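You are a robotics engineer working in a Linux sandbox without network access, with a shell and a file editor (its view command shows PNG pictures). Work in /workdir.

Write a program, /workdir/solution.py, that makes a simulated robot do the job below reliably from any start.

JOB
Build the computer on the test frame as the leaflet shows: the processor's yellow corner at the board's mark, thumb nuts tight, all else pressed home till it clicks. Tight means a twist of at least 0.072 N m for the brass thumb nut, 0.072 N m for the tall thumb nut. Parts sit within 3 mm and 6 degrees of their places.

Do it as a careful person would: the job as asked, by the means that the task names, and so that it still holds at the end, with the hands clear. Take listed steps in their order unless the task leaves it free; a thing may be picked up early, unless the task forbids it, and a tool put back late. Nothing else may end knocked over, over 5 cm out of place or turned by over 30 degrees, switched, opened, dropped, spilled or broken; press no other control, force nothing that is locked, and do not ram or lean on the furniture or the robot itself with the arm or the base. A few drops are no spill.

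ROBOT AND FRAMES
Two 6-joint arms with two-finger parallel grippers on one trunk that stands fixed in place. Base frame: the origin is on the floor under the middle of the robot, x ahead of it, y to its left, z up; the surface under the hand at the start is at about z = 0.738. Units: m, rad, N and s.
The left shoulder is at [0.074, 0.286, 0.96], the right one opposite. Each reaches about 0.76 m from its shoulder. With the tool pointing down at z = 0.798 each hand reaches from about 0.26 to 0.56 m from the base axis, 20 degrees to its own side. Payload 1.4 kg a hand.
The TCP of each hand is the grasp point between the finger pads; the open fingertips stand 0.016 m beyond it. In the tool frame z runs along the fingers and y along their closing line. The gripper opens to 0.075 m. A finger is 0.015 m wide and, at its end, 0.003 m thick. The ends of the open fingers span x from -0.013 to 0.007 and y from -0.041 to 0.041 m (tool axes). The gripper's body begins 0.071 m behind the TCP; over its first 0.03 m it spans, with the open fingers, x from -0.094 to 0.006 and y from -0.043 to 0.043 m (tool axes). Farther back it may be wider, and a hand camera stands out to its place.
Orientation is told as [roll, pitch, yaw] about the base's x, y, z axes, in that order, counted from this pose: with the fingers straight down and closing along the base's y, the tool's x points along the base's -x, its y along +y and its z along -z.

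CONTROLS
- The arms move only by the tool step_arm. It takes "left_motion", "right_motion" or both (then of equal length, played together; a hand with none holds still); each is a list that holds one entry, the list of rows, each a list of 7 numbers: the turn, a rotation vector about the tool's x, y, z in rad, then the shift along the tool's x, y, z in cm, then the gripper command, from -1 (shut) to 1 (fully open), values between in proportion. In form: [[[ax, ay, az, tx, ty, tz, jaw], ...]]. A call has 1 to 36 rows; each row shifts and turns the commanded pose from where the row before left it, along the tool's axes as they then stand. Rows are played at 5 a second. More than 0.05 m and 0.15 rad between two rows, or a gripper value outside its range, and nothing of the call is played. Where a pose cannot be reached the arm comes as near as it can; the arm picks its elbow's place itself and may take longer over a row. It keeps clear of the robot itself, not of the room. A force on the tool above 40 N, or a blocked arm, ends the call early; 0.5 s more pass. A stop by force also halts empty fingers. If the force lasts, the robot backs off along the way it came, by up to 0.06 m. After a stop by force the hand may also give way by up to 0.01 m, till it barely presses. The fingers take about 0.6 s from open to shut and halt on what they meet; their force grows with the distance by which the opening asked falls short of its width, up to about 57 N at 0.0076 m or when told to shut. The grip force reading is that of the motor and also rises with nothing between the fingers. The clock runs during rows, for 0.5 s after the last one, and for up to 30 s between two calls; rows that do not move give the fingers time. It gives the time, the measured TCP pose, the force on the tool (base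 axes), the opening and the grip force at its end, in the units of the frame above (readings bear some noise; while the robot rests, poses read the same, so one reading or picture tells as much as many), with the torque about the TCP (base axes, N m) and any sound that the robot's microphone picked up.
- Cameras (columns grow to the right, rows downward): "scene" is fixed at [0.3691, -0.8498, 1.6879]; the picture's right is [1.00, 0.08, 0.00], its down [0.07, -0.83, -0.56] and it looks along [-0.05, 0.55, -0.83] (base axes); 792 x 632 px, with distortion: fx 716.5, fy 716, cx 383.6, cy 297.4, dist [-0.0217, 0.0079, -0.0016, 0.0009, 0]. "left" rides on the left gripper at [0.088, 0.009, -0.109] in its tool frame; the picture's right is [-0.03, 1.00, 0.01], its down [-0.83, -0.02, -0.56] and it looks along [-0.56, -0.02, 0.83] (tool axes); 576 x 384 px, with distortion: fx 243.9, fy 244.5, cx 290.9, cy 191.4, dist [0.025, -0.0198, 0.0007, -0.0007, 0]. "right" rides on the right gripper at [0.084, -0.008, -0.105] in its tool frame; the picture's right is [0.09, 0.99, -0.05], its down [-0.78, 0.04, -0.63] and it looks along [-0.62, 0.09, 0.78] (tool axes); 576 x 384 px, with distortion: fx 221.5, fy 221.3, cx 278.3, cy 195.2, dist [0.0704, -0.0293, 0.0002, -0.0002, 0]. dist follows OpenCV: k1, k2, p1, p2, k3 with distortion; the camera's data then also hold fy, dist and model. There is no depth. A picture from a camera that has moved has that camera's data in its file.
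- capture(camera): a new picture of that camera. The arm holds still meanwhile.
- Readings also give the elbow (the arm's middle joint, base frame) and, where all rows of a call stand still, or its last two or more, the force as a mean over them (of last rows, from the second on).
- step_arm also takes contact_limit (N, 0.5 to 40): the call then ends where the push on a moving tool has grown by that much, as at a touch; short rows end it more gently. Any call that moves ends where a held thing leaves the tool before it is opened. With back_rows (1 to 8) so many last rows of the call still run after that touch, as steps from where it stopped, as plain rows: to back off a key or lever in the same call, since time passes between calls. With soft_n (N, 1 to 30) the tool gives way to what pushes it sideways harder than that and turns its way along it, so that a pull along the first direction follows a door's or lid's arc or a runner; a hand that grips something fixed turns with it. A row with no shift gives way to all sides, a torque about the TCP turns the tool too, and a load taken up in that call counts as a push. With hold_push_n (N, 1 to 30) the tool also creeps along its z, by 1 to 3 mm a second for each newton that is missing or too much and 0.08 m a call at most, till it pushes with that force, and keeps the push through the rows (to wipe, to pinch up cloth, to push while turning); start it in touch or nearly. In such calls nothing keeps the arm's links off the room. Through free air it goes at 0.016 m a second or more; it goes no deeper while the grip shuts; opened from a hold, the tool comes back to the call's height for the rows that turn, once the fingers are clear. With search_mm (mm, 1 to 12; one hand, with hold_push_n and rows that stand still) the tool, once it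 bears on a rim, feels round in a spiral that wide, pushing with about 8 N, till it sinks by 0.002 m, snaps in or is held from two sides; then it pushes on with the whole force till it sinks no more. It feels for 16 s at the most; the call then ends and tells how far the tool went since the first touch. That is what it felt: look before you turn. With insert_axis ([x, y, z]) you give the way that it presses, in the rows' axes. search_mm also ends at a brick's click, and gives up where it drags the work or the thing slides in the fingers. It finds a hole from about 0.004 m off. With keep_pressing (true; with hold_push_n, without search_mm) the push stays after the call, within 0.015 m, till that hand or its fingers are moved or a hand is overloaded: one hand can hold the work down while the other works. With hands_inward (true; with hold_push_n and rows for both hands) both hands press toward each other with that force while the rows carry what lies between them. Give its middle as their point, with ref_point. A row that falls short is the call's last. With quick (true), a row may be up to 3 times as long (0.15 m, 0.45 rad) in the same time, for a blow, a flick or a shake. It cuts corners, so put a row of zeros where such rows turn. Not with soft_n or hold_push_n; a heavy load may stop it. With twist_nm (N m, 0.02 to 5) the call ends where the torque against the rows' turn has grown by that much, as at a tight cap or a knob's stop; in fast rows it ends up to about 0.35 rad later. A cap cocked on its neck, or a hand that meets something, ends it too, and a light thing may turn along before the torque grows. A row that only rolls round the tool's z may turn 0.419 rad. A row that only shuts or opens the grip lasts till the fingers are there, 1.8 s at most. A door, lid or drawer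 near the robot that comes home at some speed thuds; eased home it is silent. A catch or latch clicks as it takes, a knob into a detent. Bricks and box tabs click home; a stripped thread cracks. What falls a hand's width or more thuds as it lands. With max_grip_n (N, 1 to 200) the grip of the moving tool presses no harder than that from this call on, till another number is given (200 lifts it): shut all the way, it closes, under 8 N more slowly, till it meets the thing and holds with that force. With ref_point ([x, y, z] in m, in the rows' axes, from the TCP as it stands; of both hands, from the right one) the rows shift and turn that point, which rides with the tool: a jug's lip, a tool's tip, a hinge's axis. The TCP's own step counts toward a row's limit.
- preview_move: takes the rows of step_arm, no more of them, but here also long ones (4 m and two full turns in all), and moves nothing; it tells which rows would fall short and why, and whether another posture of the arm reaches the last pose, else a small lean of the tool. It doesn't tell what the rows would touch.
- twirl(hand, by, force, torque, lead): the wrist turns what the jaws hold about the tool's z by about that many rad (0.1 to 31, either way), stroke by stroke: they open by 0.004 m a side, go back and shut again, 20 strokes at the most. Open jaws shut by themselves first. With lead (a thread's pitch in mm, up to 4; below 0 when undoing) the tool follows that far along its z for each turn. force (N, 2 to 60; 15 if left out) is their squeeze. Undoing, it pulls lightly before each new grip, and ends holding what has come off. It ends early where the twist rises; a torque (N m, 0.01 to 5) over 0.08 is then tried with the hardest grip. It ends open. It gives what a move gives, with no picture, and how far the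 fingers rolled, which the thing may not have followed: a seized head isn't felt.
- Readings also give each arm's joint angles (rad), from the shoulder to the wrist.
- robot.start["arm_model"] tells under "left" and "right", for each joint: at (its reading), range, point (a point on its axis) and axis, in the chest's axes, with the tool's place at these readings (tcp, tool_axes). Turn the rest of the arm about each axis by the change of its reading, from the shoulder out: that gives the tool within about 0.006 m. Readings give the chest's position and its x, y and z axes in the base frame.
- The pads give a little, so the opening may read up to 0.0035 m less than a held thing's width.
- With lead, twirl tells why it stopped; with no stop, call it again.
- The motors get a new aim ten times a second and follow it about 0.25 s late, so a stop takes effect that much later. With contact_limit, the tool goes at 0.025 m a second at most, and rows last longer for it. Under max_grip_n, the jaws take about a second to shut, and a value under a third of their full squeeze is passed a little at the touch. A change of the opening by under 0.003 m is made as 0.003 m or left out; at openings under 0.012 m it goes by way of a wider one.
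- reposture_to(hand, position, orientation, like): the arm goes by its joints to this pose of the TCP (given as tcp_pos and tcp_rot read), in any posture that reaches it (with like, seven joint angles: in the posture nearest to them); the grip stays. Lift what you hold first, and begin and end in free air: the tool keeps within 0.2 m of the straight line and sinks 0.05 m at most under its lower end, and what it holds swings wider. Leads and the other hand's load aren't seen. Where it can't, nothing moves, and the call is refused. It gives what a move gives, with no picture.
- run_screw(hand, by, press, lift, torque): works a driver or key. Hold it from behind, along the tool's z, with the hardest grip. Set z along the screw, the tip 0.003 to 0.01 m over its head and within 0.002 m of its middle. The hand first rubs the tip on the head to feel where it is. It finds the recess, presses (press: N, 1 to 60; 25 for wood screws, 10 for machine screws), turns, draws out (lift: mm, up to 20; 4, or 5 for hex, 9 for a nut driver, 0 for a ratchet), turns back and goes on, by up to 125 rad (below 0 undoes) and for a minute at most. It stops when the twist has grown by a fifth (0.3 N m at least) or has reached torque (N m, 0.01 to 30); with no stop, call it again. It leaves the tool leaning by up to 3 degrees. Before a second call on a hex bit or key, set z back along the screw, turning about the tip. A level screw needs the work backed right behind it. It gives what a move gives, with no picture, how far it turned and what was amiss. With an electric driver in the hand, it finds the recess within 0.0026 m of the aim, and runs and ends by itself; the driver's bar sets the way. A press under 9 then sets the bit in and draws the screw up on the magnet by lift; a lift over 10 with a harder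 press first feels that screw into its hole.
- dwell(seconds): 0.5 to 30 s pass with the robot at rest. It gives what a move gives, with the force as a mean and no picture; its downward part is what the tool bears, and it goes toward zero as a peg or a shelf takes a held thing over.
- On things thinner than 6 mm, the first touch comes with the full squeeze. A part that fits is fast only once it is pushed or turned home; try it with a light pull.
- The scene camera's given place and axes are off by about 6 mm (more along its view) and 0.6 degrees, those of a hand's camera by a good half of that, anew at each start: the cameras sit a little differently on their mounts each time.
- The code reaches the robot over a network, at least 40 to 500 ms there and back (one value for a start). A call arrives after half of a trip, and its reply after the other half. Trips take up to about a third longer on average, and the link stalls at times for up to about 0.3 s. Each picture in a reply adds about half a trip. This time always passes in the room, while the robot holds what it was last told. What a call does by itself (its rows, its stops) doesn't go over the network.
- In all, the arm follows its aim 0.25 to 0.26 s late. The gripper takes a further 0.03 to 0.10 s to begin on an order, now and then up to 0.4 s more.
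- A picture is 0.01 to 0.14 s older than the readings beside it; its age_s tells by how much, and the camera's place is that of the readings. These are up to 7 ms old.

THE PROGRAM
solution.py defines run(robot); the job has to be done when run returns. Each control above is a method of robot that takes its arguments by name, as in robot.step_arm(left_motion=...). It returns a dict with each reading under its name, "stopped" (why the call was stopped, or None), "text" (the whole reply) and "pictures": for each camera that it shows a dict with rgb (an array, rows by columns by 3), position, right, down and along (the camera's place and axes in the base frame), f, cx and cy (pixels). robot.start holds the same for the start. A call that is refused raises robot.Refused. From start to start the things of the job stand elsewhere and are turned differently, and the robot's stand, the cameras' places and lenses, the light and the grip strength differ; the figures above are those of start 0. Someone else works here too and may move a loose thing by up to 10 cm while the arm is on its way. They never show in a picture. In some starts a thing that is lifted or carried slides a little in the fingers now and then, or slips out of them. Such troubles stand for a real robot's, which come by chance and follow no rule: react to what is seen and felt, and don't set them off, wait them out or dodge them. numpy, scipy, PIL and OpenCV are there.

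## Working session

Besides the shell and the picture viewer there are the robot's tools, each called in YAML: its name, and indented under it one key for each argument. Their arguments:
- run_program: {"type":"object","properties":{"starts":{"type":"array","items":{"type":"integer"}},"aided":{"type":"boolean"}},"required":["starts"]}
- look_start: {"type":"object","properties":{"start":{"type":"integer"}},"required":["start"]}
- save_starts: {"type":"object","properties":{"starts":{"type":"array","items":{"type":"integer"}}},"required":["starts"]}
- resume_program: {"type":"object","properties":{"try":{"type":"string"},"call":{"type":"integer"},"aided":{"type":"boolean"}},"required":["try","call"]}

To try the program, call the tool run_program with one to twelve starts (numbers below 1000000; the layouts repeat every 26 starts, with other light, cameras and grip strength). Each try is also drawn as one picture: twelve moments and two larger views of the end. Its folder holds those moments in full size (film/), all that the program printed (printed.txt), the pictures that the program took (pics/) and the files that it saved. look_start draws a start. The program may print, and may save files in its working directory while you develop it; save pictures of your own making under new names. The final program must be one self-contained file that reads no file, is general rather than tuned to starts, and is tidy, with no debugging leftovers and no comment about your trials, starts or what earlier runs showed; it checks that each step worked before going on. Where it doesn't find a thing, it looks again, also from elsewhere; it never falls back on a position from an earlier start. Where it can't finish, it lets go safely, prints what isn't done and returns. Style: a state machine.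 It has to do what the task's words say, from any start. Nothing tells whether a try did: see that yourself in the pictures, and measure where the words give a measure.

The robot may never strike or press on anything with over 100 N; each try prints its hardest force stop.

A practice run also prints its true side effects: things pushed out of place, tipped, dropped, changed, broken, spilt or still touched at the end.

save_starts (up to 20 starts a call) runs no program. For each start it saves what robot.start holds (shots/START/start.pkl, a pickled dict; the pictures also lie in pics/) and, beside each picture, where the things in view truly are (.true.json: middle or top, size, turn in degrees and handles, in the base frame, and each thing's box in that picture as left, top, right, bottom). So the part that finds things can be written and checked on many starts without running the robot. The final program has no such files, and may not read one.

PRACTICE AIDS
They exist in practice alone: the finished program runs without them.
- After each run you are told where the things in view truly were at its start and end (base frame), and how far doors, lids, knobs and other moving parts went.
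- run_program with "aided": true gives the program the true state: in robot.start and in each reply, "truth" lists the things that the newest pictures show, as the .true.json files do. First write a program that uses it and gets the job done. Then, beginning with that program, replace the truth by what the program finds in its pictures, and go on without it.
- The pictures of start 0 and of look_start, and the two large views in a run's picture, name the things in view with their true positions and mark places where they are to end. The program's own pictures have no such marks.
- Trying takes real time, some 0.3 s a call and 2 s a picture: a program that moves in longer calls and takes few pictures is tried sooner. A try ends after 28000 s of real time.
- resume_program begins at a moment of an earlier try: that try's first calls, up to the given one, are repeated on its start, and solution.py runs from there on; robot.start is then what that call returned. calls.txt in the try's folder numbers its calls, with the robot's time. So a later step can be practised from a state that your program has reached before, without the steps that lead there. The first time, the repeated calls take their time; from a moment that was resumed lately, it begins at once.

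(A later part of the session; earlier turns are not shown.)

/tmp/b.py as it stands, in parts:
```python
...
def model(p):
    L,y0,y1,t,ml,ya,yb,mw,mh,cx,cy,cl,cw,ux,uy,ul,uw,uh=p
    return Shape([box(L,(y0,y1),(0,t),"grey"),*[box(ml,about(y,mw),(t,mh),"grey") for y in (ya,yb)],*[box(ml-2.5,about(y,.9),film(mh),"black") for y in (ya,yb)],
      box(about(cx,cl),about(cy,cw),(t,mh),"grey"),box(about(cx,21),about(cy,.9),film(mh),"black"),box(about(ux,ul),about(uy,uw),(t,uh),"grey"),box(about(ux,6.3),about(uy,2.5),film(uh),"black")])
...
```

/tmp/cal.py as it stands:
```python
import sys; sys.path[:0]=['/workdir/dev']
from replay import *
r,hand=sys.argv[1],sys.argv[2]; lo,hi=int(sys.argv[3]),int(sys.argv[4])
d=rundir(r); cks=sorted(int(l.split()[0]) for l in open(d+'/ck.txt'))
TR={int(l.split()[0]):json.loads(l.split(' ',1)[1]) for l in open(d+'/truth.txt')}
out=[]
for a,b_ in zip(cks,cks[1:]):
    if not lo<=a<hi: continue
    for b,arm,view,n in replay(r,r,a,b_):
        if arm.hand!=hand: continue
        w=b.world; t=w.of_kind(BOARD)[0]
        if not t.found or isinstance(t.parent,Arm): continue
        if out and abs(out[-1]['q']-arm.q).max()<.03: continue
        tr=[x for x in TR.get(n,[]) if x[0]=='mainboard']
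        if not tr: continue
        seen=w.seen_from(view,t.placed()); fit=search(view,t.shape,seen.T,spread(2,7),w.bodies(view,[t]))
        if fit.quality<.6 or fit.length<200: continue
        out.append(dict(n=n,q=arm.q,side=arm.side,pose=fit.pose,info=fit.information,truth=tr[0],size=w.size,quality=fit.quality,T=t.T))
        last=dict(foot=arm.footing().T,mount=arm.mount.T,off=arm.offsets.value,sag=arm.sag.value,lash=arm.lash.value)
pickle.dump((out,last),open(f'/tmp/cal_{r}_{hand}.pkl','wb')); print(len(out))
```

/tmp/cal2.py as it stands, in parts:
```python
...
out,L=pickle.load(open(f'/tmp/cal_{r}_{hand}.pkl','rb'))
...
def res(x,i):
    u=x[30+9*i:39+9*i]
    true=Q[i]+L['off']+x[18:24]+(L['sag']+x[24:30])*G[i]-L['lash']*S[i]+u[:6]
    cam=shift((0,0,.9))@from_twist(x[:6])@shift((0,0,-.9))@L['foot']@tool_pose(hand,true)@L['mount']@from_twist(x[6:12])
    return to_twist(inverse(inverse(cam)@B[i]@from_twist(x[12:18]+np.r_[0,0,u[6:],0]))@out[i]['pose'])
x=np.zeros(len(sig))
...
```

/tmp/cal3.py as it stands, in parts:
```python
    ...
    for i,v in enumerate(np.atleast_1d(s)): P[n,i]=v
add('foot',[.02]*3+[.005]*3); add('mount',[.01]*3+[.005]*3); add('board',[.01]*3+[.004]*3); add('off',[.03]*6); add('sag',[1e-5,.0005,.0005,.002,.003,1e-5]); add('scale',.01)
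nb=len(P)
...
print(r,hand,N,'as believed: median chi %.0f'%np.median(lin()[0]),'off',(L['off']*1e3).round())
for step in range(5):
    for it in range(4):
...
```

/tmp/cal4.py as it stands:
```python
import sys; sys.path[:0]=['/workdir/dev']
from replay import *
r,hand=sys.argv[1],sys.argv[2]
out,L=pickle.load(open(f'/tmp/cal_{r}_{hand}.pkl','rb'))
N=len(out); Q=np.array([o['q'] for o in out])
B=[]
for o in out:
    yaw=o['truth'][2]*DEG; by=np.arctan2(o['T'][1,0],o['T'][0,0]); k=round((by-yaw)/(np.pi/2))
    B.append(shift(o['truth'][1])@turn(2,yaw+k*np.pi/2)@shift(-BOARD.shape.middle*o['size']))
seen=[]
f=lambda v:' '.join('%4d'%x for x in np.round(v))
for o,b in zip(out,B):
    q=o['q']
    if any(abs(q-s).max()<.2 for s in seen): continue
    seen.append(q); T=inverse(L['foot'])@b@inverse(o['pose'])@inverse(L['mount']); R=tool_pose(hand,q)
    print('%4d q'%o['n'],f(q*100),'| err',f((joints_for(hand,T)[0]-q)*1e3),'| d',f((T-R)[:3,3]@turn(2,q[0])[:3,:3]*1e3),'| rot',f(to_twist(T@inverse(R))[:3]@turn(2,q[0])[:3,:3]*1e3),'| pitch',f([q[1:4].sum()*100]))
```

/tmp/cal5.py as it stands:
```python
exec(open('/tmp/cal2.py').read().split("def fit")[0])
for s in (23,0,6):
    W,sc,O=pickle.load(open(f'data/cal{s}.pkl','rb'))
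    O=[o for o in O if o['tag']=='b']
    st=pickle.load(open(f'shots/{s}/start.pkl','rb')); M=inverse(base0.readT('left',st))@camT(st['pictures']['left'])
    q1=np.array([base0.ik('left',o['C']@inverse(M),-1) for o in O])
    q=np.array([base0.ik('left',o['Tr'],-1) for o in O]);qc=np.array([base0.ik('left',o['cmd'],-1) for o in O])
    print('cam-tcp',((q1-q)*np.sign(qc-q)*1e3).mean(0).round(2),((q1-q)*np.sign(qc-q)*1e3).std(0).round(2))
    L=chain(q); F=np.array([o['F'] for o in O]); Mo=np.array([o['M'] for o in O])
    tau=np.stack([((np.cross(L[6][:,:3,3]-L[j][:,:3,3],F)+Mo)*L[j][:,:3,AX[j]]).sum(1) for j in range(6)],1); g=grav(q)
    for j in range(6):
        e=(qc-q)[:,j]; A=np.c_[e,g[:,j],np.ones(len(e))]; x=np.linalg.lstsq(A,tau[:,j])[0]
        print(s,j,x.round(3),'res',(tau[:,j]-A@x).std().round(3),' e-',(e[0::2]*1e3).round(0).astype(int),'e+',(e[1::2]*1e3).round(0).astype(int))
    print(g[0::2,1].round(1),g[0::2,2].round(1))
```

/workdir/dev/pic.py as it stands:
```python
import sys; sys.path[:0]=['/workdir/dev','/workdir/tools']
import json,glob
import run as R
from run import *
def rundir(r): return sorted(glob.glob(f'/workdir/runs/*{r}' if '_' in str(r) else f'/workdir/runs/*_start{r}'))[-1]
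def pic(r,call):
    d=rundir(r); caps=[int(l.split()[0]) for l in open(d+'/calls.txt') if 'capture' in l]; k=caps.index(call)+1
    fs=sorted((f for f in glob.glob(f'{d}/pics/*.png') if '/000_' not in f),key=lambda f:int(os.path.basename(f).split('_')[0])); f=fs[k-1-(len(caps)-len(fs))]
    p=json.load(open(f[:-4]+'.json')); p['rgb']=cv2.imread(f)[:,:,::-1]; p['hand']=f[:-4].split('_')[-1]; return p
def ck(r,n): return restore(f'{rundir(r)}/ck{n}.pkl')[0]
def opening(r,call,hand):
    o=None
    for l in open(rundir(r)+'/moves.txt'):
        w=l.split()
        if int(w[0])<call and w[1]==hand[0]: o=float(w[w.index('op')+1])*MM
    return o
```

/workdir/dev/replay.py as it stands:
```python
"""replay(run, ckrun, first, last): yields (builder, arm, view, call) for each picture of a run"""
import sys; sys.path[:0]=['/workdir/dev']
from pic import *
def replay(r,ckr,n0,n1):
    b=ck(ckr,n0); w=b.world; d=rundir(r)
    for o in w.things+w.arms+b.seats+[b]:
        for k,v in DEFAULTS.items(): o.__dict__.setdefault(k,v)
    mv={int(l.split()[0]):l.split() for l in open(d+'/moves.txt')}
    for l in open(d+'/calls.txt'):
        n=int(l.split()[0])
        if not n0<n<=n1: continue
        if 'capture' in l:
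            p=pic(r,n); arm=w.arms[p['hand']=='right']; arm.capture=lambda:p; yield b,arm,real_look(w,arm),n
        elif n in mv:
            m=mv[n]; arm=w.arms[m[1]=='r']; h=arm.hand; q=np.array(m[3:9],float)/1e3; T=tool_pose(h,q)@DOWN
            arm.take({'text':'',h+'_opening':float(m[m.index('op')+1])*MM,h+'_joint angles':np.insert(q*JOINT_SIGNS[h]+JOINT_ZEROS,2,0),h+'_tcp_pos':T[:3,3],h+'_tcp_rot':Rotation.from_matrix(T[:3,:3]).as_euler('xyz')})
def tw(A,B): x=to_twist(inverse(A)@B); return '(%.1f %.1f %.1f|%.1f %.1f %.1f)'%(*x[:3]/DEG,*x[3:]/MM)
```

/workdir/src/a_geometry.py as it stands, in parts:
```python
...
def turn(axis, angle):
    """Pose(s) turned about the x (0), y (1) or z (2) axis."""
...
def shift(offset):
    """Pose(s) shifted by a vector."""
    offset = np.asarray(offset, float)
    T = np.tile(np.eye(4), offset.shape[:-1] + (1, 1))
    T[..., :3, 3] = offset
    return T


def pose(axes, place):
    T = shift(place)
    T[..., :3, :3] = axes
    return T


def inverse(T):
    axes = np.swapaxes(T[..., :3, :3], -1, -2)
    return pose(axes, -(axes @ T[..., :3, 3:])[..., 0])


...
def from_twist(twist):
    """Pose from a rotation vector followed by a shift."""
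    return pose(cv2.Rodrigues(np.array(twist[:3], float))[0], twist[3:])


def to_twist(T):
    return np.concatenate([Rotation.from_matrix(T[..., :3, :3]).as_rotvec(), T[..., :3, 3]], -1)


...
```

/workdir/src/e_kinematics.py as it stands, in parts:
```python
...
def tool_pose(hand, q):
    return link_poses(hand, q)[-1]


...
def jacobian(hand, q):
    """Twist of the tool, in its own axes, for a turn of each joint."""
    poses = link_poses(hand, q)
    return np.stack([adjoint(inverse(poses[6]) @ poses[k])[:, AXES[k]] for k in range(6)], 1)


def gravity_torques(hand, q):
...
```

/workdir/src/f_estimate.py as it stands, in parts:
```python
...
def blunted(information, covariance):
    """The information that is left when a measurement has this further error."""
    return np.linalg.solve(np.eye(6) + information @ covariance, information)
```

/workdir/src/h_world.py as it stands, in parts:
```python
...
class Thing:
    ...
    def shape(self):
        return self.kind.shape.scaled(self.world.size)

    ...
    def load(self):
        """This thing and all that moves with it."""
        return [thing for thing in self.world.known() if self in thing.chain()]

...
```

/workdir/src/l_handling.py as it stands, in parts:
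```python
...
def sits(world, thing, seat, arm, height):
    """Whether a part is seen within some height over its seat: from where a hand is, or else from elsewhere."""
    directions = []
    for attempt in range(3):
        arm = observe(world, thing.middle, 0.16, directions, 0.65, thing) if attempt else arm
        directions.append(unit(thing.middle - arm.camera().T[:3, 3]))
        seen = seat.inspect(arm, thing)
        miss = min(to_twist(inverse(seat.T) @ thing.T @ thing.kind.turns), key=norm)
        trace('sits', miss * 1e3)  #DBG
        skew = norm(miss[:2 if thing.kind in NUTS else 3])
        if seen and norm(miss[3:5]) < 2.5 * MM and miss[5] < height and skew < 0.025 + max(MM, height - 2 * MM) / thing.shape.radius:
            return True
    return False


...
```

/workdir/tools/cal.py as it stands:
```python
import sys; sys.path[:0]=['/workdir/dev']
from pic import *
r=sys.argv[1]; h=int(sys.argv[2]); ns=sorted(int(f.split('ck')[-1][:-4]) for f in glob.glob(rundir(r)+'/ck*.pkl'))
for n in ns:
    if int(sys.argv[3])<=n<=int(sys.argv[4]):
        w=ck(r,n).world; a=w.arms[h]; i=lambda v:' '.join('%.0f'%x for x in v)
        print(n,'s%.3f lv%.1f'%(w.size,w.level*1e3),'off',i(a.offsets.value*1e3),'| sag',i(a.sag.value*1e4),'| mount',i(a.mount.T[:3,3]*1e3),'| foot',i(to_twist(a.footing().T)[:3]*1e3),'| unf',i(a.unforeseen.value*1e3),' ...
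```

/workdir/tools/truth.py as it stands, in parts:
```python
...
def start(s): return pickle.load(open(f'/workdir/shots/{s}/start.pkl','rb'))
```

```bash
cd /workdir && (python /tmp/cal.py 070_start490 left 70 1800 & python /tmp/cal.py 070_start496 right 70 1900; wait;  python /tmp/cal.py 070_start486 right 70 1800 & python /tmp/cal.py 069_start461 left 70 2200; wait) >/dev/null; for a in "070_start494 right" "070_start490 left" "070_start496 right" "070_start486 right" "069_start461 left"; do echo $a; python /tmp/cal4.py $a | awk 'NR%2==0' | head -7; python /tmp/cal3.py $a | head -4; done
```

```text
070_start494 right
  96 q   51   38   49 -127  -30  -68 | err    4   25  -12   -1  -18   52 | d    0   -3   -5 | rot  -36   28   43 | pitch  -40
 152 q   63   19   73 -139  -17  -41 | err    9   25  -14    1  -17   53 | d    1   -2   -4 | rot  -39   20   47 | pitch  -48
 243 q   59   54   21  -74    2   43 | err    1   26  -19   -2  -11   56 | d    5   -4   -5 | rot  -11    4   57 | pitch    1
 249 q   87   43   79 -208   19    8 | err    2   29  -21    3  -16   57 | d    4   -4   -6 | rot  -53    1   27 | pitch  -86
 427 q  108   87  -11 -125  -73  -98 | err    1   20   -5   -8   -6   72 | d   -3   -2   -7 | rot  -31   55   45 | pitch  -49
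 479 q   38   86  -37  -45   19  173 | err    4   31  -30    9  -14   61 | d    6    0   -6 | rot  -11   -2   64 | pitch    4
 785 q   47   89  -30  -60    1  -70 | err    4   30  -28   10  -15   54 | d    0   -3   -7 | rot  -16   11   58 | pitch   -1
070_start494 right 66 as believed: median chi 6 off [ 17.  -0.  -2.   1. -13.  57.]
  chi med 4.4 mean 6.5 off [ -0.  -1.  -1.  -0. -13.  56.] | next s21:12 sq1:8 sq4:7 s24:7
     foot [-0.2  1.   6.9  2.1  4.6  0.8] mount [ 0.4 -0.5 -0.2 -0.   0.1 -0.1] board [  1.7  -3.1 -14.   -5.3  -1.4  -0.5] sag [ 0.   0.1  0.6 -2.3  0.9  0. ] scale [0.2]
  chi med 4.3 mean 6.3 off [ -0.  -6.  -1.   0. -13.  56.] s21=3 | next sq3:11 c23:5 lash2:5 sq4:5
070_start490 left
  95 q   26  102  -50  -49   32 -126 | err  -16   95 -139  134   17  -36 | d   -1   -4   -7 | rot   15  100  -51 | pitch    3
 122 q   15   91  -32  -81  -39   44 | err  -19   80 -115  119   31  -33 | d   -5   -3  -12 | rot   37   72  -43 | pitch  -22
 126 q  -12   91  -39  -66   -4  -20 | err   -3   93 -131  128   25  -44 | d   -5    4   -9 | rot   29   89  -44 | pitch  -14
 178 q  -14   63    3  -74   -2  184 | err    2   78  -95  106   18  -51 | d   -6    3  -11 | rot   19   89  -48 | pitch   -7
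 269 q  -20   58   30  -55  -10 -136 | err   11   67  -91  114   30  -69 | d    0    9    3 | rot    2   85  -64 | pitch   33
 304 q  -52   88  -44  -48   14  180 | err    4   90 -124  122   27  -59 | d   -8    6  -12 | rot   27   97  -54 | pitch   -4
 417 q   18   38   52  -96   -2   28 | err  -27   61  -58   80   24  -18 | d   -6   -3   -4 | rot   25   82  -45 | pitch   -6
070_start490 left 135 as believed: median chi 17 off [  7.  -2.   2.  73.  26. -42.]
  chi med 8.4 mean 16.6 off [ 19.   9. -13.  80.  25. -43.] | next c22:231 sq2:190 c23:66 s24:47
     foot [  0.7  -3.7 -23.7   5.8  -1.3  -0.3] mount [ 0.5  0.4  0.2  0.5 -0.5 -0.2] board [  0.5   0.7 -16.    6.4  15.6   0.2] sag [ 0.  -0.3  0.3 -3.2 -1.   0. ] scale [4.7]
  chi med 8.1 mean 13.4 off [ 14.  12. -14.  77.  25. -42.] c22=-5 | next s24:51 gain3:45 gain1:43 play4:41
070_start496 right
 427 q   62   66   -6 -128   30   33 | err   21  -27   92 -116  -30  -70 | d   -3    9   -5 | rot   20  -31  -50 | pitch  -67
 619 q   31  102  -66  -49   50  117 | err   17  -44  148 -156  -17  -71 | d   -2    7  -15 | rot   -7  -19  -48 | pitch  -14
 770 q   38   81   -8 -148   39   36 | err   14  -25   95 -121  -22  -59 | d   -5    6   -5 | rot   22  -29  -41 | pitch  -75
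1078 q   72   51    4  -59   26  112 | err   24  -27   84 -117  -18  -70 | d    1    8  -10 | rot  -12  -42  -44 | pitch   -4
1757 q   72   92  -40  -45    2 -175 | err   23  -28   99 -119  -21  -70 | d    3    7  -12 | rot  -24  -47  -46 | pitch    7
1788 q   60   76  -25 -103   38   52 | err   17  -33  108 -128  -16  -62 | d   -2    9   -8 | rot   16  -31  -40 | pitch  -52
1832 q   17   30  106 -261   51 -180 | err    4   -9   56  -96    0  -47 | d  -10    1    7 | rot   39  -25   -8 | pitch -125
070_start496 right 40 as believed: median chi 15 off [ 35.  11.  -0. -79. -11. -56.]
  chi med 4.7 mean 6.2 off [ 38.  -9.  15. -86. -13. -57.] | next link33:18 gain2:15 s25:14 link51:13
     foot [-6.4  3.9 -8.7 -0.6 -8.1  0.2] mount [ 0.   0.5  0.7 -0.2  0.3  0.3] board [-0.5 -3.1 -4.4 11.9  3.9 -0.1] sag [ 0.   0.5  0.2 -1.   1.4  0. ] scale [0.1]
  chi med 4.5 mean 5.7 off [ 34.  -7.  18. -87. -13. -57.] link33=-5 | next s25:19 gain5:17 link51:14 s20:13
070_start486 right
 407 q   91   86  -31 -140   -9  -16 | err  -36   41  -51   85   59  105 | d   -8  -17  -17 | rot  -34   81   78 | pitch  -85
 938 q   79   54   -9 -112   20   80 | err  -35   40  -42   77   48  100 | d   -4  -13  -13 | rot  -18   53   72 | pitch  -67
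1213 q   97  104  -61 -110  -57  -75 | err  -31   51  -70   92   51  100 | d  -11  -13  -18 | rot   -7  125   69 | pitch  -66
1337 q   54   94  -25 -125  -22  -43 | err  -22   32  -55  102   38  104 | d  -13  -10   -9 | rot  -17  101   85 | pitch  -56
1353 q   24   87  -23 -103   60   96 | err  -11   33  -49   79   34   85 | d   -4   -2   -5 | rot    8   14   66 | pitch  -39
1389 q   75  100  -39 -111   52   75 | err  -28   43  -67   98   42   99 | d   -4  -11   -8 | rot    0   23   66 | pitch  -51
1475 q   65   38   81 -218   56   31 | err  -39   24  -32   91   52  104 | d   -4  -12  -12 | rot  -39   26   54 | pitch  -99
070_start486 right 33 as believed: median chi 5 off [-47.  -3.  -3.  62.  45.  93.]
  chi med 3.1 mean 4.9 off [-48.  -6.   1.  63.  46.  90.] | next lash1:10 s24:6 play4:5 lash3:4
     foot [-4.1  4.7  3.5  0.9 -0.4 -0.9] mount [-0.1 -1.7 -1.2  0.2  0.4  0.4] board [-2.3  0.7 -1.6 -0.6  0.1  0.6] sag [ 0.  -0.6  0.1 -2.6  0.9  0. ] scale [-1.3]
  chi med 2.9 mean 4.5 off [-48.  -5.   1.  64.  46.  90.] lash1=1 | next s24:5 play4:4 lash2:4 s21:4
069_start461 left
 110 q  -48   89  -39  -67  -31  -97 | err  -23  -27   72  -70   31   36 | d   -3   -7   -5 | rot   24  -15   17 | pitch  -17
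 116 q  -34   90  -25  -29   23   87 | err  -18  -26   70  -75   21   37 | d   -1   -3   -9 | rot   32  -40    9 | pitch   36
 134 q  -84   77   34 -119   82 -174 | err  -27   -6   28  -24   24   57 | d   -4   -8    1 | rot   20  -44   13 | pitch   -8
 244 q  -39   86  -35  -46   -3   45 | err  -21  -20   53  -52   27   38 | d   -1   -6   -5 | rot   28  -19   16 | pitch    4
 600 q    6   72    7  -84  -42   18 | err  -10  -29   71  -67   26   31 | d   -6   -1   -6 | rot   24  -13   20 | pitch   -5
 644 q  -34   67   39 -198    8    6 | err  -21  -21   54  -53   39   34 | d   -7   -6    1 | rot   -4  -23   30 | pitch  -92
 773 q  -35   77  -14 -113   16   31 | err  -16  -27   69  -64   29   32 | d   -4   -5   -3 | rot   10  -28   26 | pitch  -50
069_start461 left 52 as believed: median chi 39 off [  9.   9.   4. -45.  24.  22.]
  chi med 2.8 mean 3.5 off [-16.   5.   9. -45.  24.  22.] | next s24:9 play4:8 sag24:6 gain4:5
     foot [-2.  -0.3 13.2 -5.7 -3.5  1.3] mount [-0.4 -0.6 -0.6  0.1  0.   0. ] board [ -4.4  -0.2 -14.4   9.6 -15.   -0.8] sag [ 0.   0.2  0.  -2.   5.6  0. ] scale [-1.]
  chi med 2.7 mean 3.4 off [-17.   8.   8. -45.  25.  22.] s24=-3 | next link12:4 link14:3 link44:3 link34:3
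```

```bash
cd /workdir && sed -e "s/^B=np.array(B); rel=.*/B=np.array(B)@shift(-BOARD.shape.middle*out[-1]['size']); print('belief-truth',(np.median([(o['T']-b)[:3,3] for b,o in zip(B,out)],0)*1e3).round())/" -e "s/add('foot',\[.02\]\*3+\[.005\]\*3)/add('foot',[.02,.02,.001]+[.03]*3)/" -e "s/add('board',\[.01\]\*3+\[.004\]\*3)/add('board',[.003,.003,.005]+[.001,.001,.005])/" -e "s/for step in range(5)/for step in range(3)/" /tmp/cal3.py > /tmp/cal5.py; for a in "070_start487 right" "069_start461 right" "070_start494 right" "070_start490 left" "070_start496 right" "070_start486 right" "069_start461 left"; do python /tmp/cal5.py $a; done
```

```text
belief-truth [ 7. 16. -2.]
070_start487 right 81 as believed: median chi 943 off [  26.    1.    6. -112.   19.    1.]
  chi med 12.0 mean 18.8 off [  17.    7.   79. -180.   16.   -4.] | next s20:231 link33:214 sq0:203 link35:192
     foot [ 5.7  4.2 -0.  -2.5 -6.8  9.4] mount [ 1.4 -5.3 -3.4 -0.6  5.7 -2.2] board [ 1.8  4.5 15.3 -0.   3.4 -0.3] sag [  0.   -1.   -0.5  -5.1 -11.    0. ] scale [-23.6]
  chi med 8.7 mean 13.4 off [  42.  -18.   97. -188.   23.   -0.] s20=-25 | next link35:105 gain2:96 link33:95 c22:91
  chi med 7.3 mean 12.2 off [ 34. -22. -29. -53.  23.  -0.] s20=-22 link35=-34 | next link20:86 link22:68 gain2:57 c22:53
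belief-truth [14. 12. -2.]
069_start461 right 82 as believed: median chi 590 off [  14.   12.    3. -114.   18.   -2.]
  chi med 16.4 mean 28.2 off [   1.   25.   51. -157.   10.   -8.] | next link20:151 gain2:130 link33:104 link35:92
     foot [ 8.7 10.9 -0.  -6.3  0.3 15.5] mount [ 0.7 -2.4 -0.6 -0.1  4.1 -5.3] board [-13.1  -2.5   1.1   0.7   2.4  -0.4] sag [ 0.  -0.3 -0.9 -1.4 -3.8  0. ] scale [-12.7]
  chi med 11.2 mean 25.8 off [  11.    4.   49. -149.   -1.   -4.] link20=18 | next gain2:141 link33:107 link35:92 link10:73
  chi med 8.6 mean 20.9 off [   8.   25.   85. -164.    0.   -0.] link20=18 gain2=-23 | next gain3:88 link10:69 sag21:67 link35:52
belief-truth [-6.  3.  3.]
070_start494 right 66 as believed: median chi 170 off [ 17.  -0.  -2.   1. -13.  57.]
  chi med 4.5 mean 6.5 off [  2.  -1.  -1.  -0. -13.  56.] | next s21:12 sq1:8 sq4:7 lash2:6
     foot [-1.1 -1.3 -0.   3.1  3.9 -2.6] mount [ 0.4 -0.4 -0.2 -0.   0.1 -0.1] board [ 0.3 -1.6 -4.2  0.1 -0.3  0.1] sag [ 0.   0.   0.6 -2.4  0.7  0. ] scale [0.3]
  chi med 4.4 mean 6.3 off [  2.  -6.  -1.   0. -13.  56.] s21=3 | next sq3:10 lash2:5 sq4:5 c23:4
  chi med 4.6 mean 6.1 off [  1.  -7.  -0.   2. -13.  56.] s21=4 sq3=-4 | next lash2:6 sq4:5 s24:4 link22:3
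belief-truth [-13.  10.   4.]
070_start490 left 135 as believed: median chi 743 off [  7.  -2.   2.  73.  26. -42.]
  chi med 8.5 mean 16.5 off [ -6.   9. -13.  80.  25. -43.] | next c22:232 sq2:191 c23:66 link33:49
     foot [ 0.2 -3.4 -0.  12.8 -2.5 -4. ] mount [ 0.5  0.4  0.1  0.5 -0.5 -0.2] board [ 1.8  1.9 -1.2  0.4  0.9  0.1] sag [ 0.  -0.3  0.3 -3.2 -1.   0. ] scale [4.7]
  chi med 8.1 mean 13.4 off [-10.  12. -14.  77.  25. -42.] c22=-5 | next s24:51 gain3:45 gain1:43 play4:41
  chi med 7.9 mean 12.7 off [-11.  14. -15.  78.  25. -42.] c22=-5 s24=-5 | next gain3:46 gain1:44 lash1:28 s21:27
belief-truth [ 5. 14.  3.]
070_start496 right 40 as believed: median chi 691 off [ 35.  11.  -0. -79. -11. -56.]
  chi med 4.7 mean 6.2 off [  9.  -9.  14. -85. -14. -57.] | next link33:19 gain2:16 link35:14 s25:12
     foot [ -5.2   4.   -0.  -11.7  -2.5  -2.9] mount [-0.   0.5  0.7 -0.3  0.5  0.1] board [-0.4 -1.5  1.9  0.1  0.6  0.1] sag [ 0.   0.5  0.2 -1.3  1.1  0. ] scale [0.8]
  chi med 4.5 mean 5.6 off [  9.  -7.  18. -86. -14. -57.] link33=-5 | next s25:17 gain5:16 link51:12 s20:12
  chi med 3.8 mean 5.2 off [  9.  -1.  15. -84. -13. -58.] link33=-5 s25=4 | next s20:10 sq0:8 link53:8 link43:8
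belief-truth [  3. -12.   2.]
070_start486 right 33 as believed: median chi 176 off [-47.  -3.  -3.  62.  45.  93.]
  chi med 3.1 mean 4.8 off [-20.  -6.   2.  63.  46.  90.] | next lash1:10 s24:6 play4:5 lash3:4
     foot [-4.5  1.8  0.   9.3  1.5 -4.5] mount [-0.1 -1.7 -1.2  0.3  0.5  0.4] board [-0.2  0.1 -0.7 -0.   0.   0.1] sag [ 0.  -0.6  0.1 -2.7  0.9  0. ] scale [-1.4]
  chi med 2.9 mean 4.5 off [-20.  -5.   2.  63.  46.  90.] lash1=1 | next s24:5 play4:4 lash2:4 link25:4
  chi med 2.7 mean 4.3 off [-21.  -2.   2.  63.  46.  91.] lash1=1 s24=-3 | next s21:5 lash2:5 link22:4 link25:4
belief-truth [15. 10. -2.]
069_start461 left 52 as believed: median chi 609 off [  9.   9.   4. -45.  24.  22.]
  chi med 2.9 mean 3.5 off [ -4.   4.   9. -44.  24.  22.] | next s24:10 play4:8 sag24:6 gain4:5
     foot [ -2.4  -2.1  -0.  -10.3  -2.8   3.2] mount [-0.3 -0.5 -0.5  0.1  0.  -0. ] board [-3.  -0.5  2.9 -0.6 -0.1 -0.1] sag [ 0.   0.2  0.  -2.   5.6  0. ] scale [-0.7]
  chi med 2.7 mean 3.4 off [ -4.   8.   7. -44.  25.  22.] s24=-3 | next link34:5 link44:5 link24:5 link14:5
  chi med 2.7 mean 3.3 off [ -7.  10.   7. -45.  25.  22.] s24=-3 link34=1 | next sq3:3 c25:2 c23:1 gain3:1
```

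```bash
cd /workdir && python - <<'E'
s=open('/tmp/cal5.py').read()
s=s.replace("add('scale',.01)","add('scale',.01); add('offp',[.03,.03,.03,.1,.1,.1])").replace("[.02,.02,.001]+[.03]*3","[.02,.02,.001]+[.003]*3")
s=s.replace("    cam=shift(","    T=T@WRIST_TO_TOOL; T[:,:3,3]+=(tool_pose(hand,true+v('offp'))-tool_pose(hand,true))[:,:3,3]\n    cam=shift(").replace("@T@WRIST_TO_TOOL@L","@T@L")
s=s.replace("(L['off']+x[I['off']])*1e3).round(),","(L['off']+x[I['off']])*1e3).round(),'pos',((L['off']+x[I['off']]+x[I['offp']])*1e3).round(),").replace("range(3):\n    for it","range(2):\n    for it")
open('/tmp/cal6.py','w').write(s)
E
for a in "070_start487 right" "069_start461 right" "070_start494 right" "070_start490 left" "070_start496 right" "070_start486 right" "069_start461 left"; do python /tmp/cal6.py $a | tail -n +2; done
```

```text
070_start487 right 81 as believed: median chi 943 off [  26.    1.    6. -112.   19.    1.]
  chi med 5.8 mean 13.8 off [   5.  -29.   39. -130.   23.    2.] pos [  29.  -47.   84. -191.   -6.  -11.] | next link35:78 gain2:77 c22:74 s20:68
     foot [  7.2 -10.5  -0.3  -5.8  -7.9  -0.9] mount [ 2.2 -4.6 -4.5  0.6  6.8 -2. ] board [ 2.   2.4  9.7 -1.9  0.9  2.4] sag [ 0.   2.   0.8 -5.9 -3.4  0. ] scale [-23.1]
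  chi med 5.4 mean 12.7 off [  1.  -6.  -9. -96.  22.   2.] pos [ 23. -36. -48. -53.   2.   6.] link35=-34 | next s20:52 gain0:51 sq0:46 c20:41
069_start461 right 82 as believed: median chi 590 off [  14.   12.    3. -114.   18.   -2.]
  chi med 12.4 mean 26.4 off [   5.    4.   28. -121.   11.   -8.] pos [   4.   -2.   55. -169.   11.   64.] | next link20:161 link33:84 gain2:78 link35:75
     foot [13.6  3.7 -0.3 -6.6 -3.7  1.9] mount [-1.3 -3.2 -2.2  3.9  3.  -5. ] board [-11.3   1.4   5.9   1.4   3.4  -5.2] sag [ 0.   0.4  0.  -1.5 -0.7  0. ] scale [-10.5]
  chi med 9.9 mean 23.5 off [  15.  -13.   34. -125.    1.   -4.] pos [  14.  -22.   53. -159.   -4.   58.] link20=18 | next gain2:77 link35:66 link33:66 link10:65
070_start494 right 66 as believed: median chi 170 off [ 17.  -0.  -2.   1. -13.  57.]
  chi med 4.4 mean 6.4 off [  3.  -2.  -2.   0. -14.  55.] pos [  0.  -3.  -0.  -1. -12.  48.] | next s21:13 sq4:8 sq1:8 s24:7
     foot [-0.7 -0.9  0.1  2.6  3.8 -0.7] mount [ 0.2 -0.4 -0.1 -0.4 -0.1 -0.2] board [ 0.5 -1.5 -3.5  0.2  0.1  2. ] sag [ 0.   0.1  0.5 -2.1  0.6  0. ] scale [0.7]
  chi med 4.6 mean 6.1 off [  2.  -5.  -2.  -1. -15.  56.] pos [  0.  -8.  -1.  -0. -11.  56.] s21=3 | next sq3:6 sq4:6 lash2:5 s24:4
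070_start490 left 135 as believed: median chi 743 off [  7.  -2.   2.  73.  26. -42.]
  chi med 8.5 mean 16.5 off [ -6.   4.  -4.  76.  25. -43.] pos [ -6.   8. -13.  80.  25. -78.] | next c22:240 sq2:206 c23:70 link32:63
     foot [ 0.2 -3.5 -0.4 12.4 -2.1 -1.2] mount [ 0.4  0.2  0.3 -1.  -0.7 -0.1] board [ 1.8  1.9 -2.2  0.5  0.8  3.2] sag [ 0.  -0.3  0.3 -3.2 -0.8  0. ] scale [5.3]
  chi med 8.4 mean 13.3 off [-10.   6.  -6.  75.  24. -42.] pos [-10.  11. -15.  76.  27. -64.] c22=-5 | next s24:48 gain1:48 link32:44 gain3:42
070_start496 right 40 as believed: median chi 691 off [ 35.  11.  -0. -79. -11. -56.]
  chi med 4.6 mean 5.9 off [ 12.  -4.   6. -84. -15. -55.] pos [ 14. -14.  17. -89. -12. -69.] | next link33:31 link35:26 gain2:24 s25:23
     foot [-4.5  4.4 -0.4 -9.5 -4.1 -0.8] mount [-0.3  0.7  0.7 -1.   0.3 -0.2] board [ 0.3 -2.7  4.7 -0.8  0.7  2.3] sag [ 0.   0.7  0.4 -1.3  1.2  0. ] scale [1.8]
  chi med 4.8 mean 5.3 off [ 11.   0.   8. -84. -16. -55.] pos [ 14.  -6.  21. -91.  -8. -64.] link33=-6 | next s25:28 link51:21 gain5:19 link32:11
070_start486 right 33 as believed: median chi 176 off [-47.  -3.  -3.  62.  45.  93.]
  chi med 2.8 mean 4.8 off [-25.  -3.  -1.  63.  45.  91.] pos [-26.  -4.   0.  61.  50.  92.] | next lash1:9 s24:7 link03:6 play4:6
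     foot [-3.7  2.2  0.2  6.1  2.5 -1.1] mount [-0.2 -1.2 -0.8  0.2  0.3  0.4] board [ 0.2  0.3 -5.1  0.2 -0.7  3.1] sag [ 0.  -0.7  0.1 -2.5  1.   0. ] scale [-0.2]
  chi med 2.7 mean 4.4 off [-25.  -2.  -1.  63.  45.  90.] pos [-26.  -3.   0.  62.  49.  90.] lash1=1 | next link03:7 s24:5 play4:5 link13:5
069_start461 left 52 as believed: median chi 609 off [  9.   9.   4. -45.  24.  22.]
  chi med 2.9 mean 3.5 off [ -4.   7.   7. -44.  24.  22.] pos [ -4.   5.   9. -44.  25.  20.] | next link03:11 s24:10 play4:8 sag24:6
     foot [-2.2 -1.8  0.3 -9.6 -2.7  0.9] mount [-0.3 -0.5 -0.5 -0.   0.1  0. ] board [-3.4 -0.5  2.6 -0.6  0.2 -2.6] sag [ 0.   0.2  0.  -2.2  5.6  0. ] scale [-1.]
  chi med 2.9 mean 3.5 off [ -4.   7.   7. -44.  24.  22.] pos [ -4.   5.   9. -44.  24.  21.] link03=-10 | next s24:10 play4:8 sag24:6 link14:5
```

```bash
cd /workdir && ls shots | tr '\n' ' '; cat > /tmp/fk.py <<'E'
import sys; sys.path[:0]=['/workdir/dev']
from pic import *
for n in range(26):
    s=pickle.load(open(f'shots/{n}/start.pkl','rb')); t='%2d'%n
    for h in 'left','right':
        q=(np.delete(s[h+"_joint angles"],2)-JOINT_ZEROS)*JOINT_SIGNS[h]
        R=pose(Rotation.from_euler("xyz",s[h+"_tcp_rot"]).as_matrix(),s[h+"_tcp_pos"])@DOWN; T=tool_pose(h,q)
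        t+=' | %s d %s rot %s pos %s'%(h[0],((R-T)[:3,3]*1e3).round(1),(to_twist(inverse(T)@R)[:3]*1e3).round(),np.round(s[h+'_tcp_pos'],3))
    print(t,s['chest position'])
print(pickle.load(open('shots/19/start.pkl','rb'))['arm_model']['right'])
E
python /tmp/fk.py
```

```text
0 1 10 11 12 13 14 15 16 17 18 19 2 20 21 22 23 24 25 26 27 3 4 5 52 6 7 8 9  0 | l d [-0.   0.1 -0.3] rot [-1.  1. -2.] pos [0.271 0.043 0.96 ] | r d [ 0.1 -0.2  0.3] rot [ 0. -0.  0.] pos [ 0.286 -0.271  1.008] [-0.0001, 0.0, 0.9599]
 1 | l d [ 0.2 -0.  -0.2] rot [ 1.  1. -0.] pos [0.266 0.06  0.968] | r d [ 0.  -0.   0.3] rot [-0.  0. -0.] pos [ 0.288 -0.167  1.004] [-0.0001, -0.0001, 0.96]
 2 | l d [-0.1  0.2  0.2] rot [-0. -0. -0.] pos [0.301 0.141 0.969] | r d [-0.1 -0.2  0.1] rot [ 1.  2. -0.] pos [ 0.299 -0.139  0.998] [0.0, -0.0001, 0.96]
 3 | l d [-0.1 -0.3 -0.3] rot [ 0. -0.  1.] pos [0.267 0.055 0.959] | r d [-0.1 -0.2 -0.1] rot [ 0. -1.  1.] pos [ 0.322 -0.227  0.958] [0.0001, 0.0001, 0.9599]
 4 | l d [ 0.5 -0.1 -0.1] rot [ 1. -1. -1.] pos [0.321 0.094 0.972] | r d [-0.6  0.1 -0. ] rot [-1. -0. -0.] pos [ 0.258 -0.469  0.997] [-0.0, 0.0001, 0.96]
 5 | l d [ 0.  -0.3 -0.4] rot [-0.  0.  0.] pos [ 0.274 -0.003  0.954] | r d [-0.1  0.   0. ] rot [-1. -1.  0.] pos [ 0.257 -0.367  1.021] [-0.0002, 0.0001, 0.9598]
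 6 | l d [-0.1  0.   0.2] rot [ 1. -0.  0.] pos [0.273 0.028 0.971] | r d [-0.2  0.1 -0.3] rot [-1.  2. -1.] pos [ 0.301 -0.254  0.995] [-0.0, 0.0, 0.9601]
 7 | l d [ 0.1 -0.2 -0.2] rot [-0.  2.  2.] pos [0.272 0.449 0.969] | r d [-0.  -0.1  0.2] rot [-1. -0. -0.] pos [ 0.285 -0.171  1.023] [-0.0001, -0.0, 0.9601]
 8 | l d [ 0.4 -0.1 -0.4] rot [0. 1. 0.] pos [0.326 0.08  0.951] | r d [-0.2 -0.1  0.3] rot [-0.  1.  1.] pos [ 0.287 -0.269  0.987] [-0.0, 0.0, 0.96]
 9 | l d [-0.4 -0.3  0.5] rot [ 1. -1.  1.] pos [0.273 0.018 0.982] | r d [-0.1 -0.1 -0.2] rot [ 0.  0. -1.] pos [ 0.268 -0.289  0.99 ] [-0.0, 0.0, 0.9598]
10 | l d [ 0.2  0.2 -0.3] rot [ 0.  1. -1.] pos [0.271 0.333 0.965] | r d [ 0.2 -0.2 -0.2] rot [ 1.  2. -0.] pos [ 0.317 -0.348  0.963] [0.0001, -0.0001, 0.9602]
11 | l d [ 0.3 -0.1  0.2] rot [ 2. -1. -0.] pos [0.27  0.034 0.954] | r d [-0.3  0.2 -0.2] rot [-2. -0.  1.] pos [ 0.239 -0.6    0.954] [-0.0, 0.0, 0.9599]
12 | l d [-0.3 -0.1  0.2] rot [ 0. -0.  0.] pos [0.27  0.046 1.002] | r d [-0.3 -0.1 -0.3] rot [-1.  1.  0.] pos [ 0.275 -0.282  0.969] [0.0001, 0.0, 0.96]
13 | l d [ 0.  -0.1  0. ] rot [ 1.  0. -0.] pos [0.29  0.168 0.991] | r d [-0.2  0.2 -0.4] rot [-2. -0. -0.] pos [ 0.278 -0.439  1.002] [-0.0, -0.0001, 0.9599]
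14 | l d [-0.  -0.1  0.3] rot [-1. -0.  0.] pos [0.302 0.389 0.968] | r d [ 0.1 -0.   0.4] rot [ 0. -1. -2.] pos [ 0.277 -0.281  1.021] [0.0001, -0.0002, 0.9601]
15 | l d [ 0.  -0.3 -0.1] rot [ 1. -0. -1.] pos [0.273 0.031 0.963] | r d [0.2 0.4 0.2] rot [-1. -1. -0.] pos [ 0.321 -0.231  0.962] [-0.0001, -0.0, 0.96]
16 | l d [-0.2  0.5 -0. ] rot [1. 2. 0.] pos [0.255 0.099 1.005] | r d [-0.7  0.  -0.1] rot [-2.  2.  0.] pos [ 0.249 -0.48   0.958] [-0.0001, -0.0001, 0.9599]
17 | l d [ 0.3  0.3 -0. ] rot [ 1. -1. -1.] pos [0.252 0.109 1.024] | r d [-0.2  0.2 -0.2] rot [-1.  1.  0.] pos [ 0.298 -0.148  0.966] [-0.0001, -0.0002, 0.9599]
18 | l d [-0.1  0.2 -0.1] rot [ 1. -0. -0.] pos [0.288 0.174 1.016] | r d [-0.   0.1 -0.5] rot [1. 1. 0.] pos [ 0.356 -0.172  0.952] [-0.0001, 0.0001, 0.9598]
19 | l d [ 0.1  0.1 -0.2] rot [-1.  1. -1.] pos [0.307 0.128 0.989] | r d [ 0.3 -0.2  0.4] rot [ 2. -1. -0.] pos [ 0.263 -0.465  0.963] [0.0, -0.0001, 0.9599]
20 | l d [0.3 0.3 0.2] rot [-0. -2. -2.] pos [0.323 0.082 0.962] | r d [-0.1 -0.1  0. ] rot [ 0.  2. -3.] pos [ 0.291 -0.161  0.995] [-0.0002, 0.0, 0.9597]
21 | l d [-0.  -0.  -0.3] rot [ 0.  0. -0.] pos [0.303 0.251 0.962] | r d [ 0.2  0.2 -0.2] rot [ 0. -1.  0.] pos [ 0.305 -0.382  0.958] [0.0002, 0.0001, 0.9601]
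22 | l d [ 0.1 -0.4 -0.6] rot [2. 0. 2.] pos [0.311 0.123 0.964] | r d [-0.1  0.  -0.2] rot [ 1.  2. -0.] pos [ 0.265 -0.462  0.962] [0.0001, 0.0001, 0.96]
23 | l d [-0.4 -0.  -0.3] rot [-0.  3.  0.] pos [0.271 0.046 0.999] | r d [-0.4 -0.  -0.3] rot [-1.  1.  0.] pos [ 0.299 -0.256  0.955] [0.0002, 0.0002, 0.9601]
24 | l d [-0.4 -0.6 -0.2] rot [ 0.  0. -0.] pos [0.344 0.196 0.965] | r d [0.2 0.3 0.5] rot [-2. -2. -0.] pos [ 0.266 -0.08   1.016] [-0.0, 0.0001, 0.9598]
25 | l d [0.3 0.1 0.2] rot [ 2. -2.  0.] pos [0.298 0.154 0.992] | r d [ 0.2 -0.4 -0.3] rot [1. 1. 1.] pos [ 0.317 -0.109  0.99 ] [0.0001, 0.0001, 0.9602]
{'at': [-0.58224, 0.09041, 0.0, 1.79682, 1.24547, 1.58336, -0.57456], 'range': [[-2.58309, 3.01942], [-1.53589, 2.05949], [0.0, 0.0], [0.03491, 3.05433], [-1.53589, 1.53589], [0.03491, 3.10669], [-2.05949, 2.05949]], 'point': [[0.06, -0.3, -0.0409], [0.0767, -0.311, 0.0], [0.0767, -0.311, 0.0], [0.0966, -0.3241, 0.2629], [0.3067, -0.4624, 0.2437], [0.3402, -0.4845, 0.17], [0.3073, -0.4633, 0.1344]], 'axis': [[0.0, 0.0, 1.0], [0.5499, 0.8353, 0.0], [0.0, 0.0, 0.0], [0.5499, 0.8353, 0.0], [0.5499, 0.8353, 0.0], [-0.8352, 0.5498, -0.0088], [0.0004, -0.0154, -0.9999]], 'slides': [False, False, False, False, False, False, False], 'tcp': [0.2633, -0.465, 0.0034], 'tool_axes': [[-1.0, 0.0077, -0.0005], [0.0077, 0.9999, -0.0154], [0.0004, -0.0154, -0.9999]]}
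```

```bash
cd /workdir && cat > /tmp/cal7.py <<'E'
import sys; sys.path[:0]=['/workdir/dev']
from replay import *
def load(r,hand):
    out,L=pickle.load(open(f'/tmp/cal_{r}_{hand}.pkl','rb'))
    D=dict(L=L,hand=hand,n=[o['n'] for o in out]); D['Q']=Q=np.array([o['q'] for o in out]); D['G']=np.array([gravity_torques(hand,q) for q in Q]); D['S']=np.array([o['side'] for o in out])
    B=[]
    for o in out:
        yaw=o['truth'][2]*DEG; by=np.arctan2(o['T'][1,0],o['T'][0,0]); k=round((by-yaw)/(np.pi/2))
        B.append(shift(o['truth'][1])@turn(2,yaw+k*np.pi/2))
    D['B']=np.array(B)@shift(-BOARD.shape.middle*out[-1]['size'])
    F=np.array([o['pose'] for o in out]); sz=np.array([o['size'] for o in out]); F[:,:3,3]*=(sz[-1]/sz)[:,None]; D['F']=F; D['info']=np.array([o['info'] for o in out])
    T=tool_pose(hand,Q); D['J']=np.array([np.kron(np.eye(2),t[:3,:3])@jacobian(hand,q) for t,q in zip(T,Q)]); return D
def fit(D,extra,model,show=True,foot=.002):
    L=D['L']; P={}
    def add(n,s):
        for i,v in enumerate(np.atleast_1d(s)): P[n,i]=v
    add('foot',[.02,.02,.001]+[foot]*3); add('mount',[.005]*3+[.002]*3); add('board',[.003,.003,.005,.001,.001,.005]); add('off',[.03]*3+[.08]*3); add('sag',[1e-5,.0005,.0005,.002,.003,1e-5]); add('scale',.01)
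    for n,s in extra.items(): add(n,s)
    nb=len(P); add('u',np.r_[Arm.UNFORESEEN,.005,.0004,.0004]); keys=list(P); sig=np.array(list(P.values())); I={n:[i for i,k in enumerate(keys) if k[0]==n] for n,_ in keys}
    def res(x):
        v=lambda n:x[I[n]]
        true=D['Q']+v('off')+(np.array([0,.8,.8,3,4,0])*1e-3+v('sag'))*D['G']-L['lash']*D['S']+v('u')[:6]
        cam=shift((0,0,.9))@from_twist(v('foot'))@shift((0,0,-.9))@model(D,true,v)@L['mount']@from_twist(v('mount'))
        f=D['F'].copy(); f[:,:3,3]*=1+v('scale')
        return to_twist(inverse(inverse(cam)@D['B']@from_twist(v('board')+np.r_[0,0,v('u')[6:],0]))@f)
    x=np.zeros(len(sig))
    for it in range(9):
        e=res(x); J=np.stack([(res(x+1e-6*np.eye(len(x))[k])-e)/1e-6 for k in range(len(x))],-1)
        W=np.array([blunted(o/4,j[:,nb:]@np.diag(sig[nb:]**2)@j[:,nb:].T) for o,j in zip(D['info'],J)])
        c=np.einsum('ni,nij,nj->n',e,W,e); W=W/(1+c/max(30,3*np.median(c)))[:,None,None]
        H=np.einsum('nia,nij,njb->ab',J,W,J,optimize=True)+np.diag(sig**-2.); g=-np.einsum('nia,nij,nj->a',J,W,e)-x/sig**2
        x[:nb]+=np.linalg.solve(H[:nb,:nb],g[:nb])
    f=lambda v:' '.join('%.0f'%a for a in v*1e3)
    if show: print('  %-8s chi %.1f/%.1f'%(model.__name__,np.median(c),c.mean()),*['%s[%s]'%(n,f(x[I[n]])) for n in ['off','foot','scale',*extra]])
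    return x,I,c,e
def plain(D,t,v): return tool_pose(D['hand'],t)
def shifted(D,t,v): return shift(v('s'))@tool_pose(D['hand'],t)
def damped(D,t,v):
    J=D['J']*np.r_[[.3]*3,1,1,1][:,None]; lam=.03+v('lam')[0]
    return tool_pose(D['hand'],t+np.einsum('nij,ni->nj',J,np.linalg.solve(J@J.transpose(0,2,1)+lam**2*np.eye(6),np.broadcast_to(np.r_[0,0,0,v('s')],(len(J),6))[...,None])[...,0]))
def links(D,t,v):
    T=shift(SHOULDER[D['hand']])
    for k in range(6): T=T@shift(LINKS[k]+v(f'l{k}'))@turn(AXES[k],t[:,k])
    return T@WRIST_TO_TOOL
def wavy(D,t,v): return tool_pose(D['hand'],t+v('a')*np.sin(D['Q'])+v('b')*(np.cos(D['Q'])-np.cos(D['Q']).mean(0)))
SETS=[("070_start487","right"),("069_start461","right"),("070_start490","left"),("070_start496","right"),("069_start461","left"),("070_start486","right"),("070_start494","right")]
if __name__=='__main__':
  for a in SETS[:5]:
    D=load(*a); print(a)
    fit(D,{},plain); fit(D,{'s':[.03]*3},shifted); fit(D,{'s':[.03]*3,'lam':.05},damped); fit(D,{f'l{k}':[.01]*3 for k in range(5)},links); fit(D,{'a':[.05]*6,'b':[.05]*6},wavy)
E
python /tmp/cal7.py
```

```text
('070_start487', 'right')
  plain    chi 10.6/19.7 off[11 3 87 -180 15 -4] foot[3 -2 -0 -3 -5 1] scale[-27]
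  shifted  chi 10.9/19.3 off[14 10 78 -179 15 -4] foot[3 -3 0 -0 -0 0] scale[-25] s[-3 -8 10]
  damped   chi 14.8/21.6 off[16 -1 90 -188 19 -5] foot[-1 -3 0 2 4 3] scale[-28] s[-2 -10 -12] lam[-38]Traceback (most recent call last):
  File "/tmp/cal7.py", line 50, in <module>
    fit(D,{},plain); fit(D,{'s':[.03]*3},shifted); fit(D,{'s':[.03]*3,'lam':.05},damped); fit(D,{f'l{k}':[.01]*3 for k in range(5)},links); fit(D,{'a':[.05]*6,'b':[.05]*6},wavy)
                                                                                          ~~~^^^^^^^^^^^^^^^^^^^^^^^^^^^^^^^^^^^^^^^^^^^^^
  File "/tmp/cal7.py", line 28, in fit
    e=res(x); J=np.stack([(res(x+1e-6*np.eye(len(x))[k])-e)/1e-6 for k in range(len(x))],-1)
  File "/tmp/cal7.py", line 23, in res
    cam=shift((0,0,.9))@from_twist(v('foot'))@shift((0,0,-.9))@model(D,true,v)@L['mount']@from_twist(v('mount'))
                                                               ~~~~~^^^^^^^^^^
  File "/tmp/cal7.py", line 43, in links
    for k in range(6): T=T@shift(LINKS[k]+v(f'l{k}'))@turn(AXES[k],t[:,k])
                                          ~^^^^^^^^^
  File "/tmp/cal7.py", line 21, in <lambda>
    v=lambda n:x[I[n]]
                 ~^^^
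KeyError: 'l5'
```

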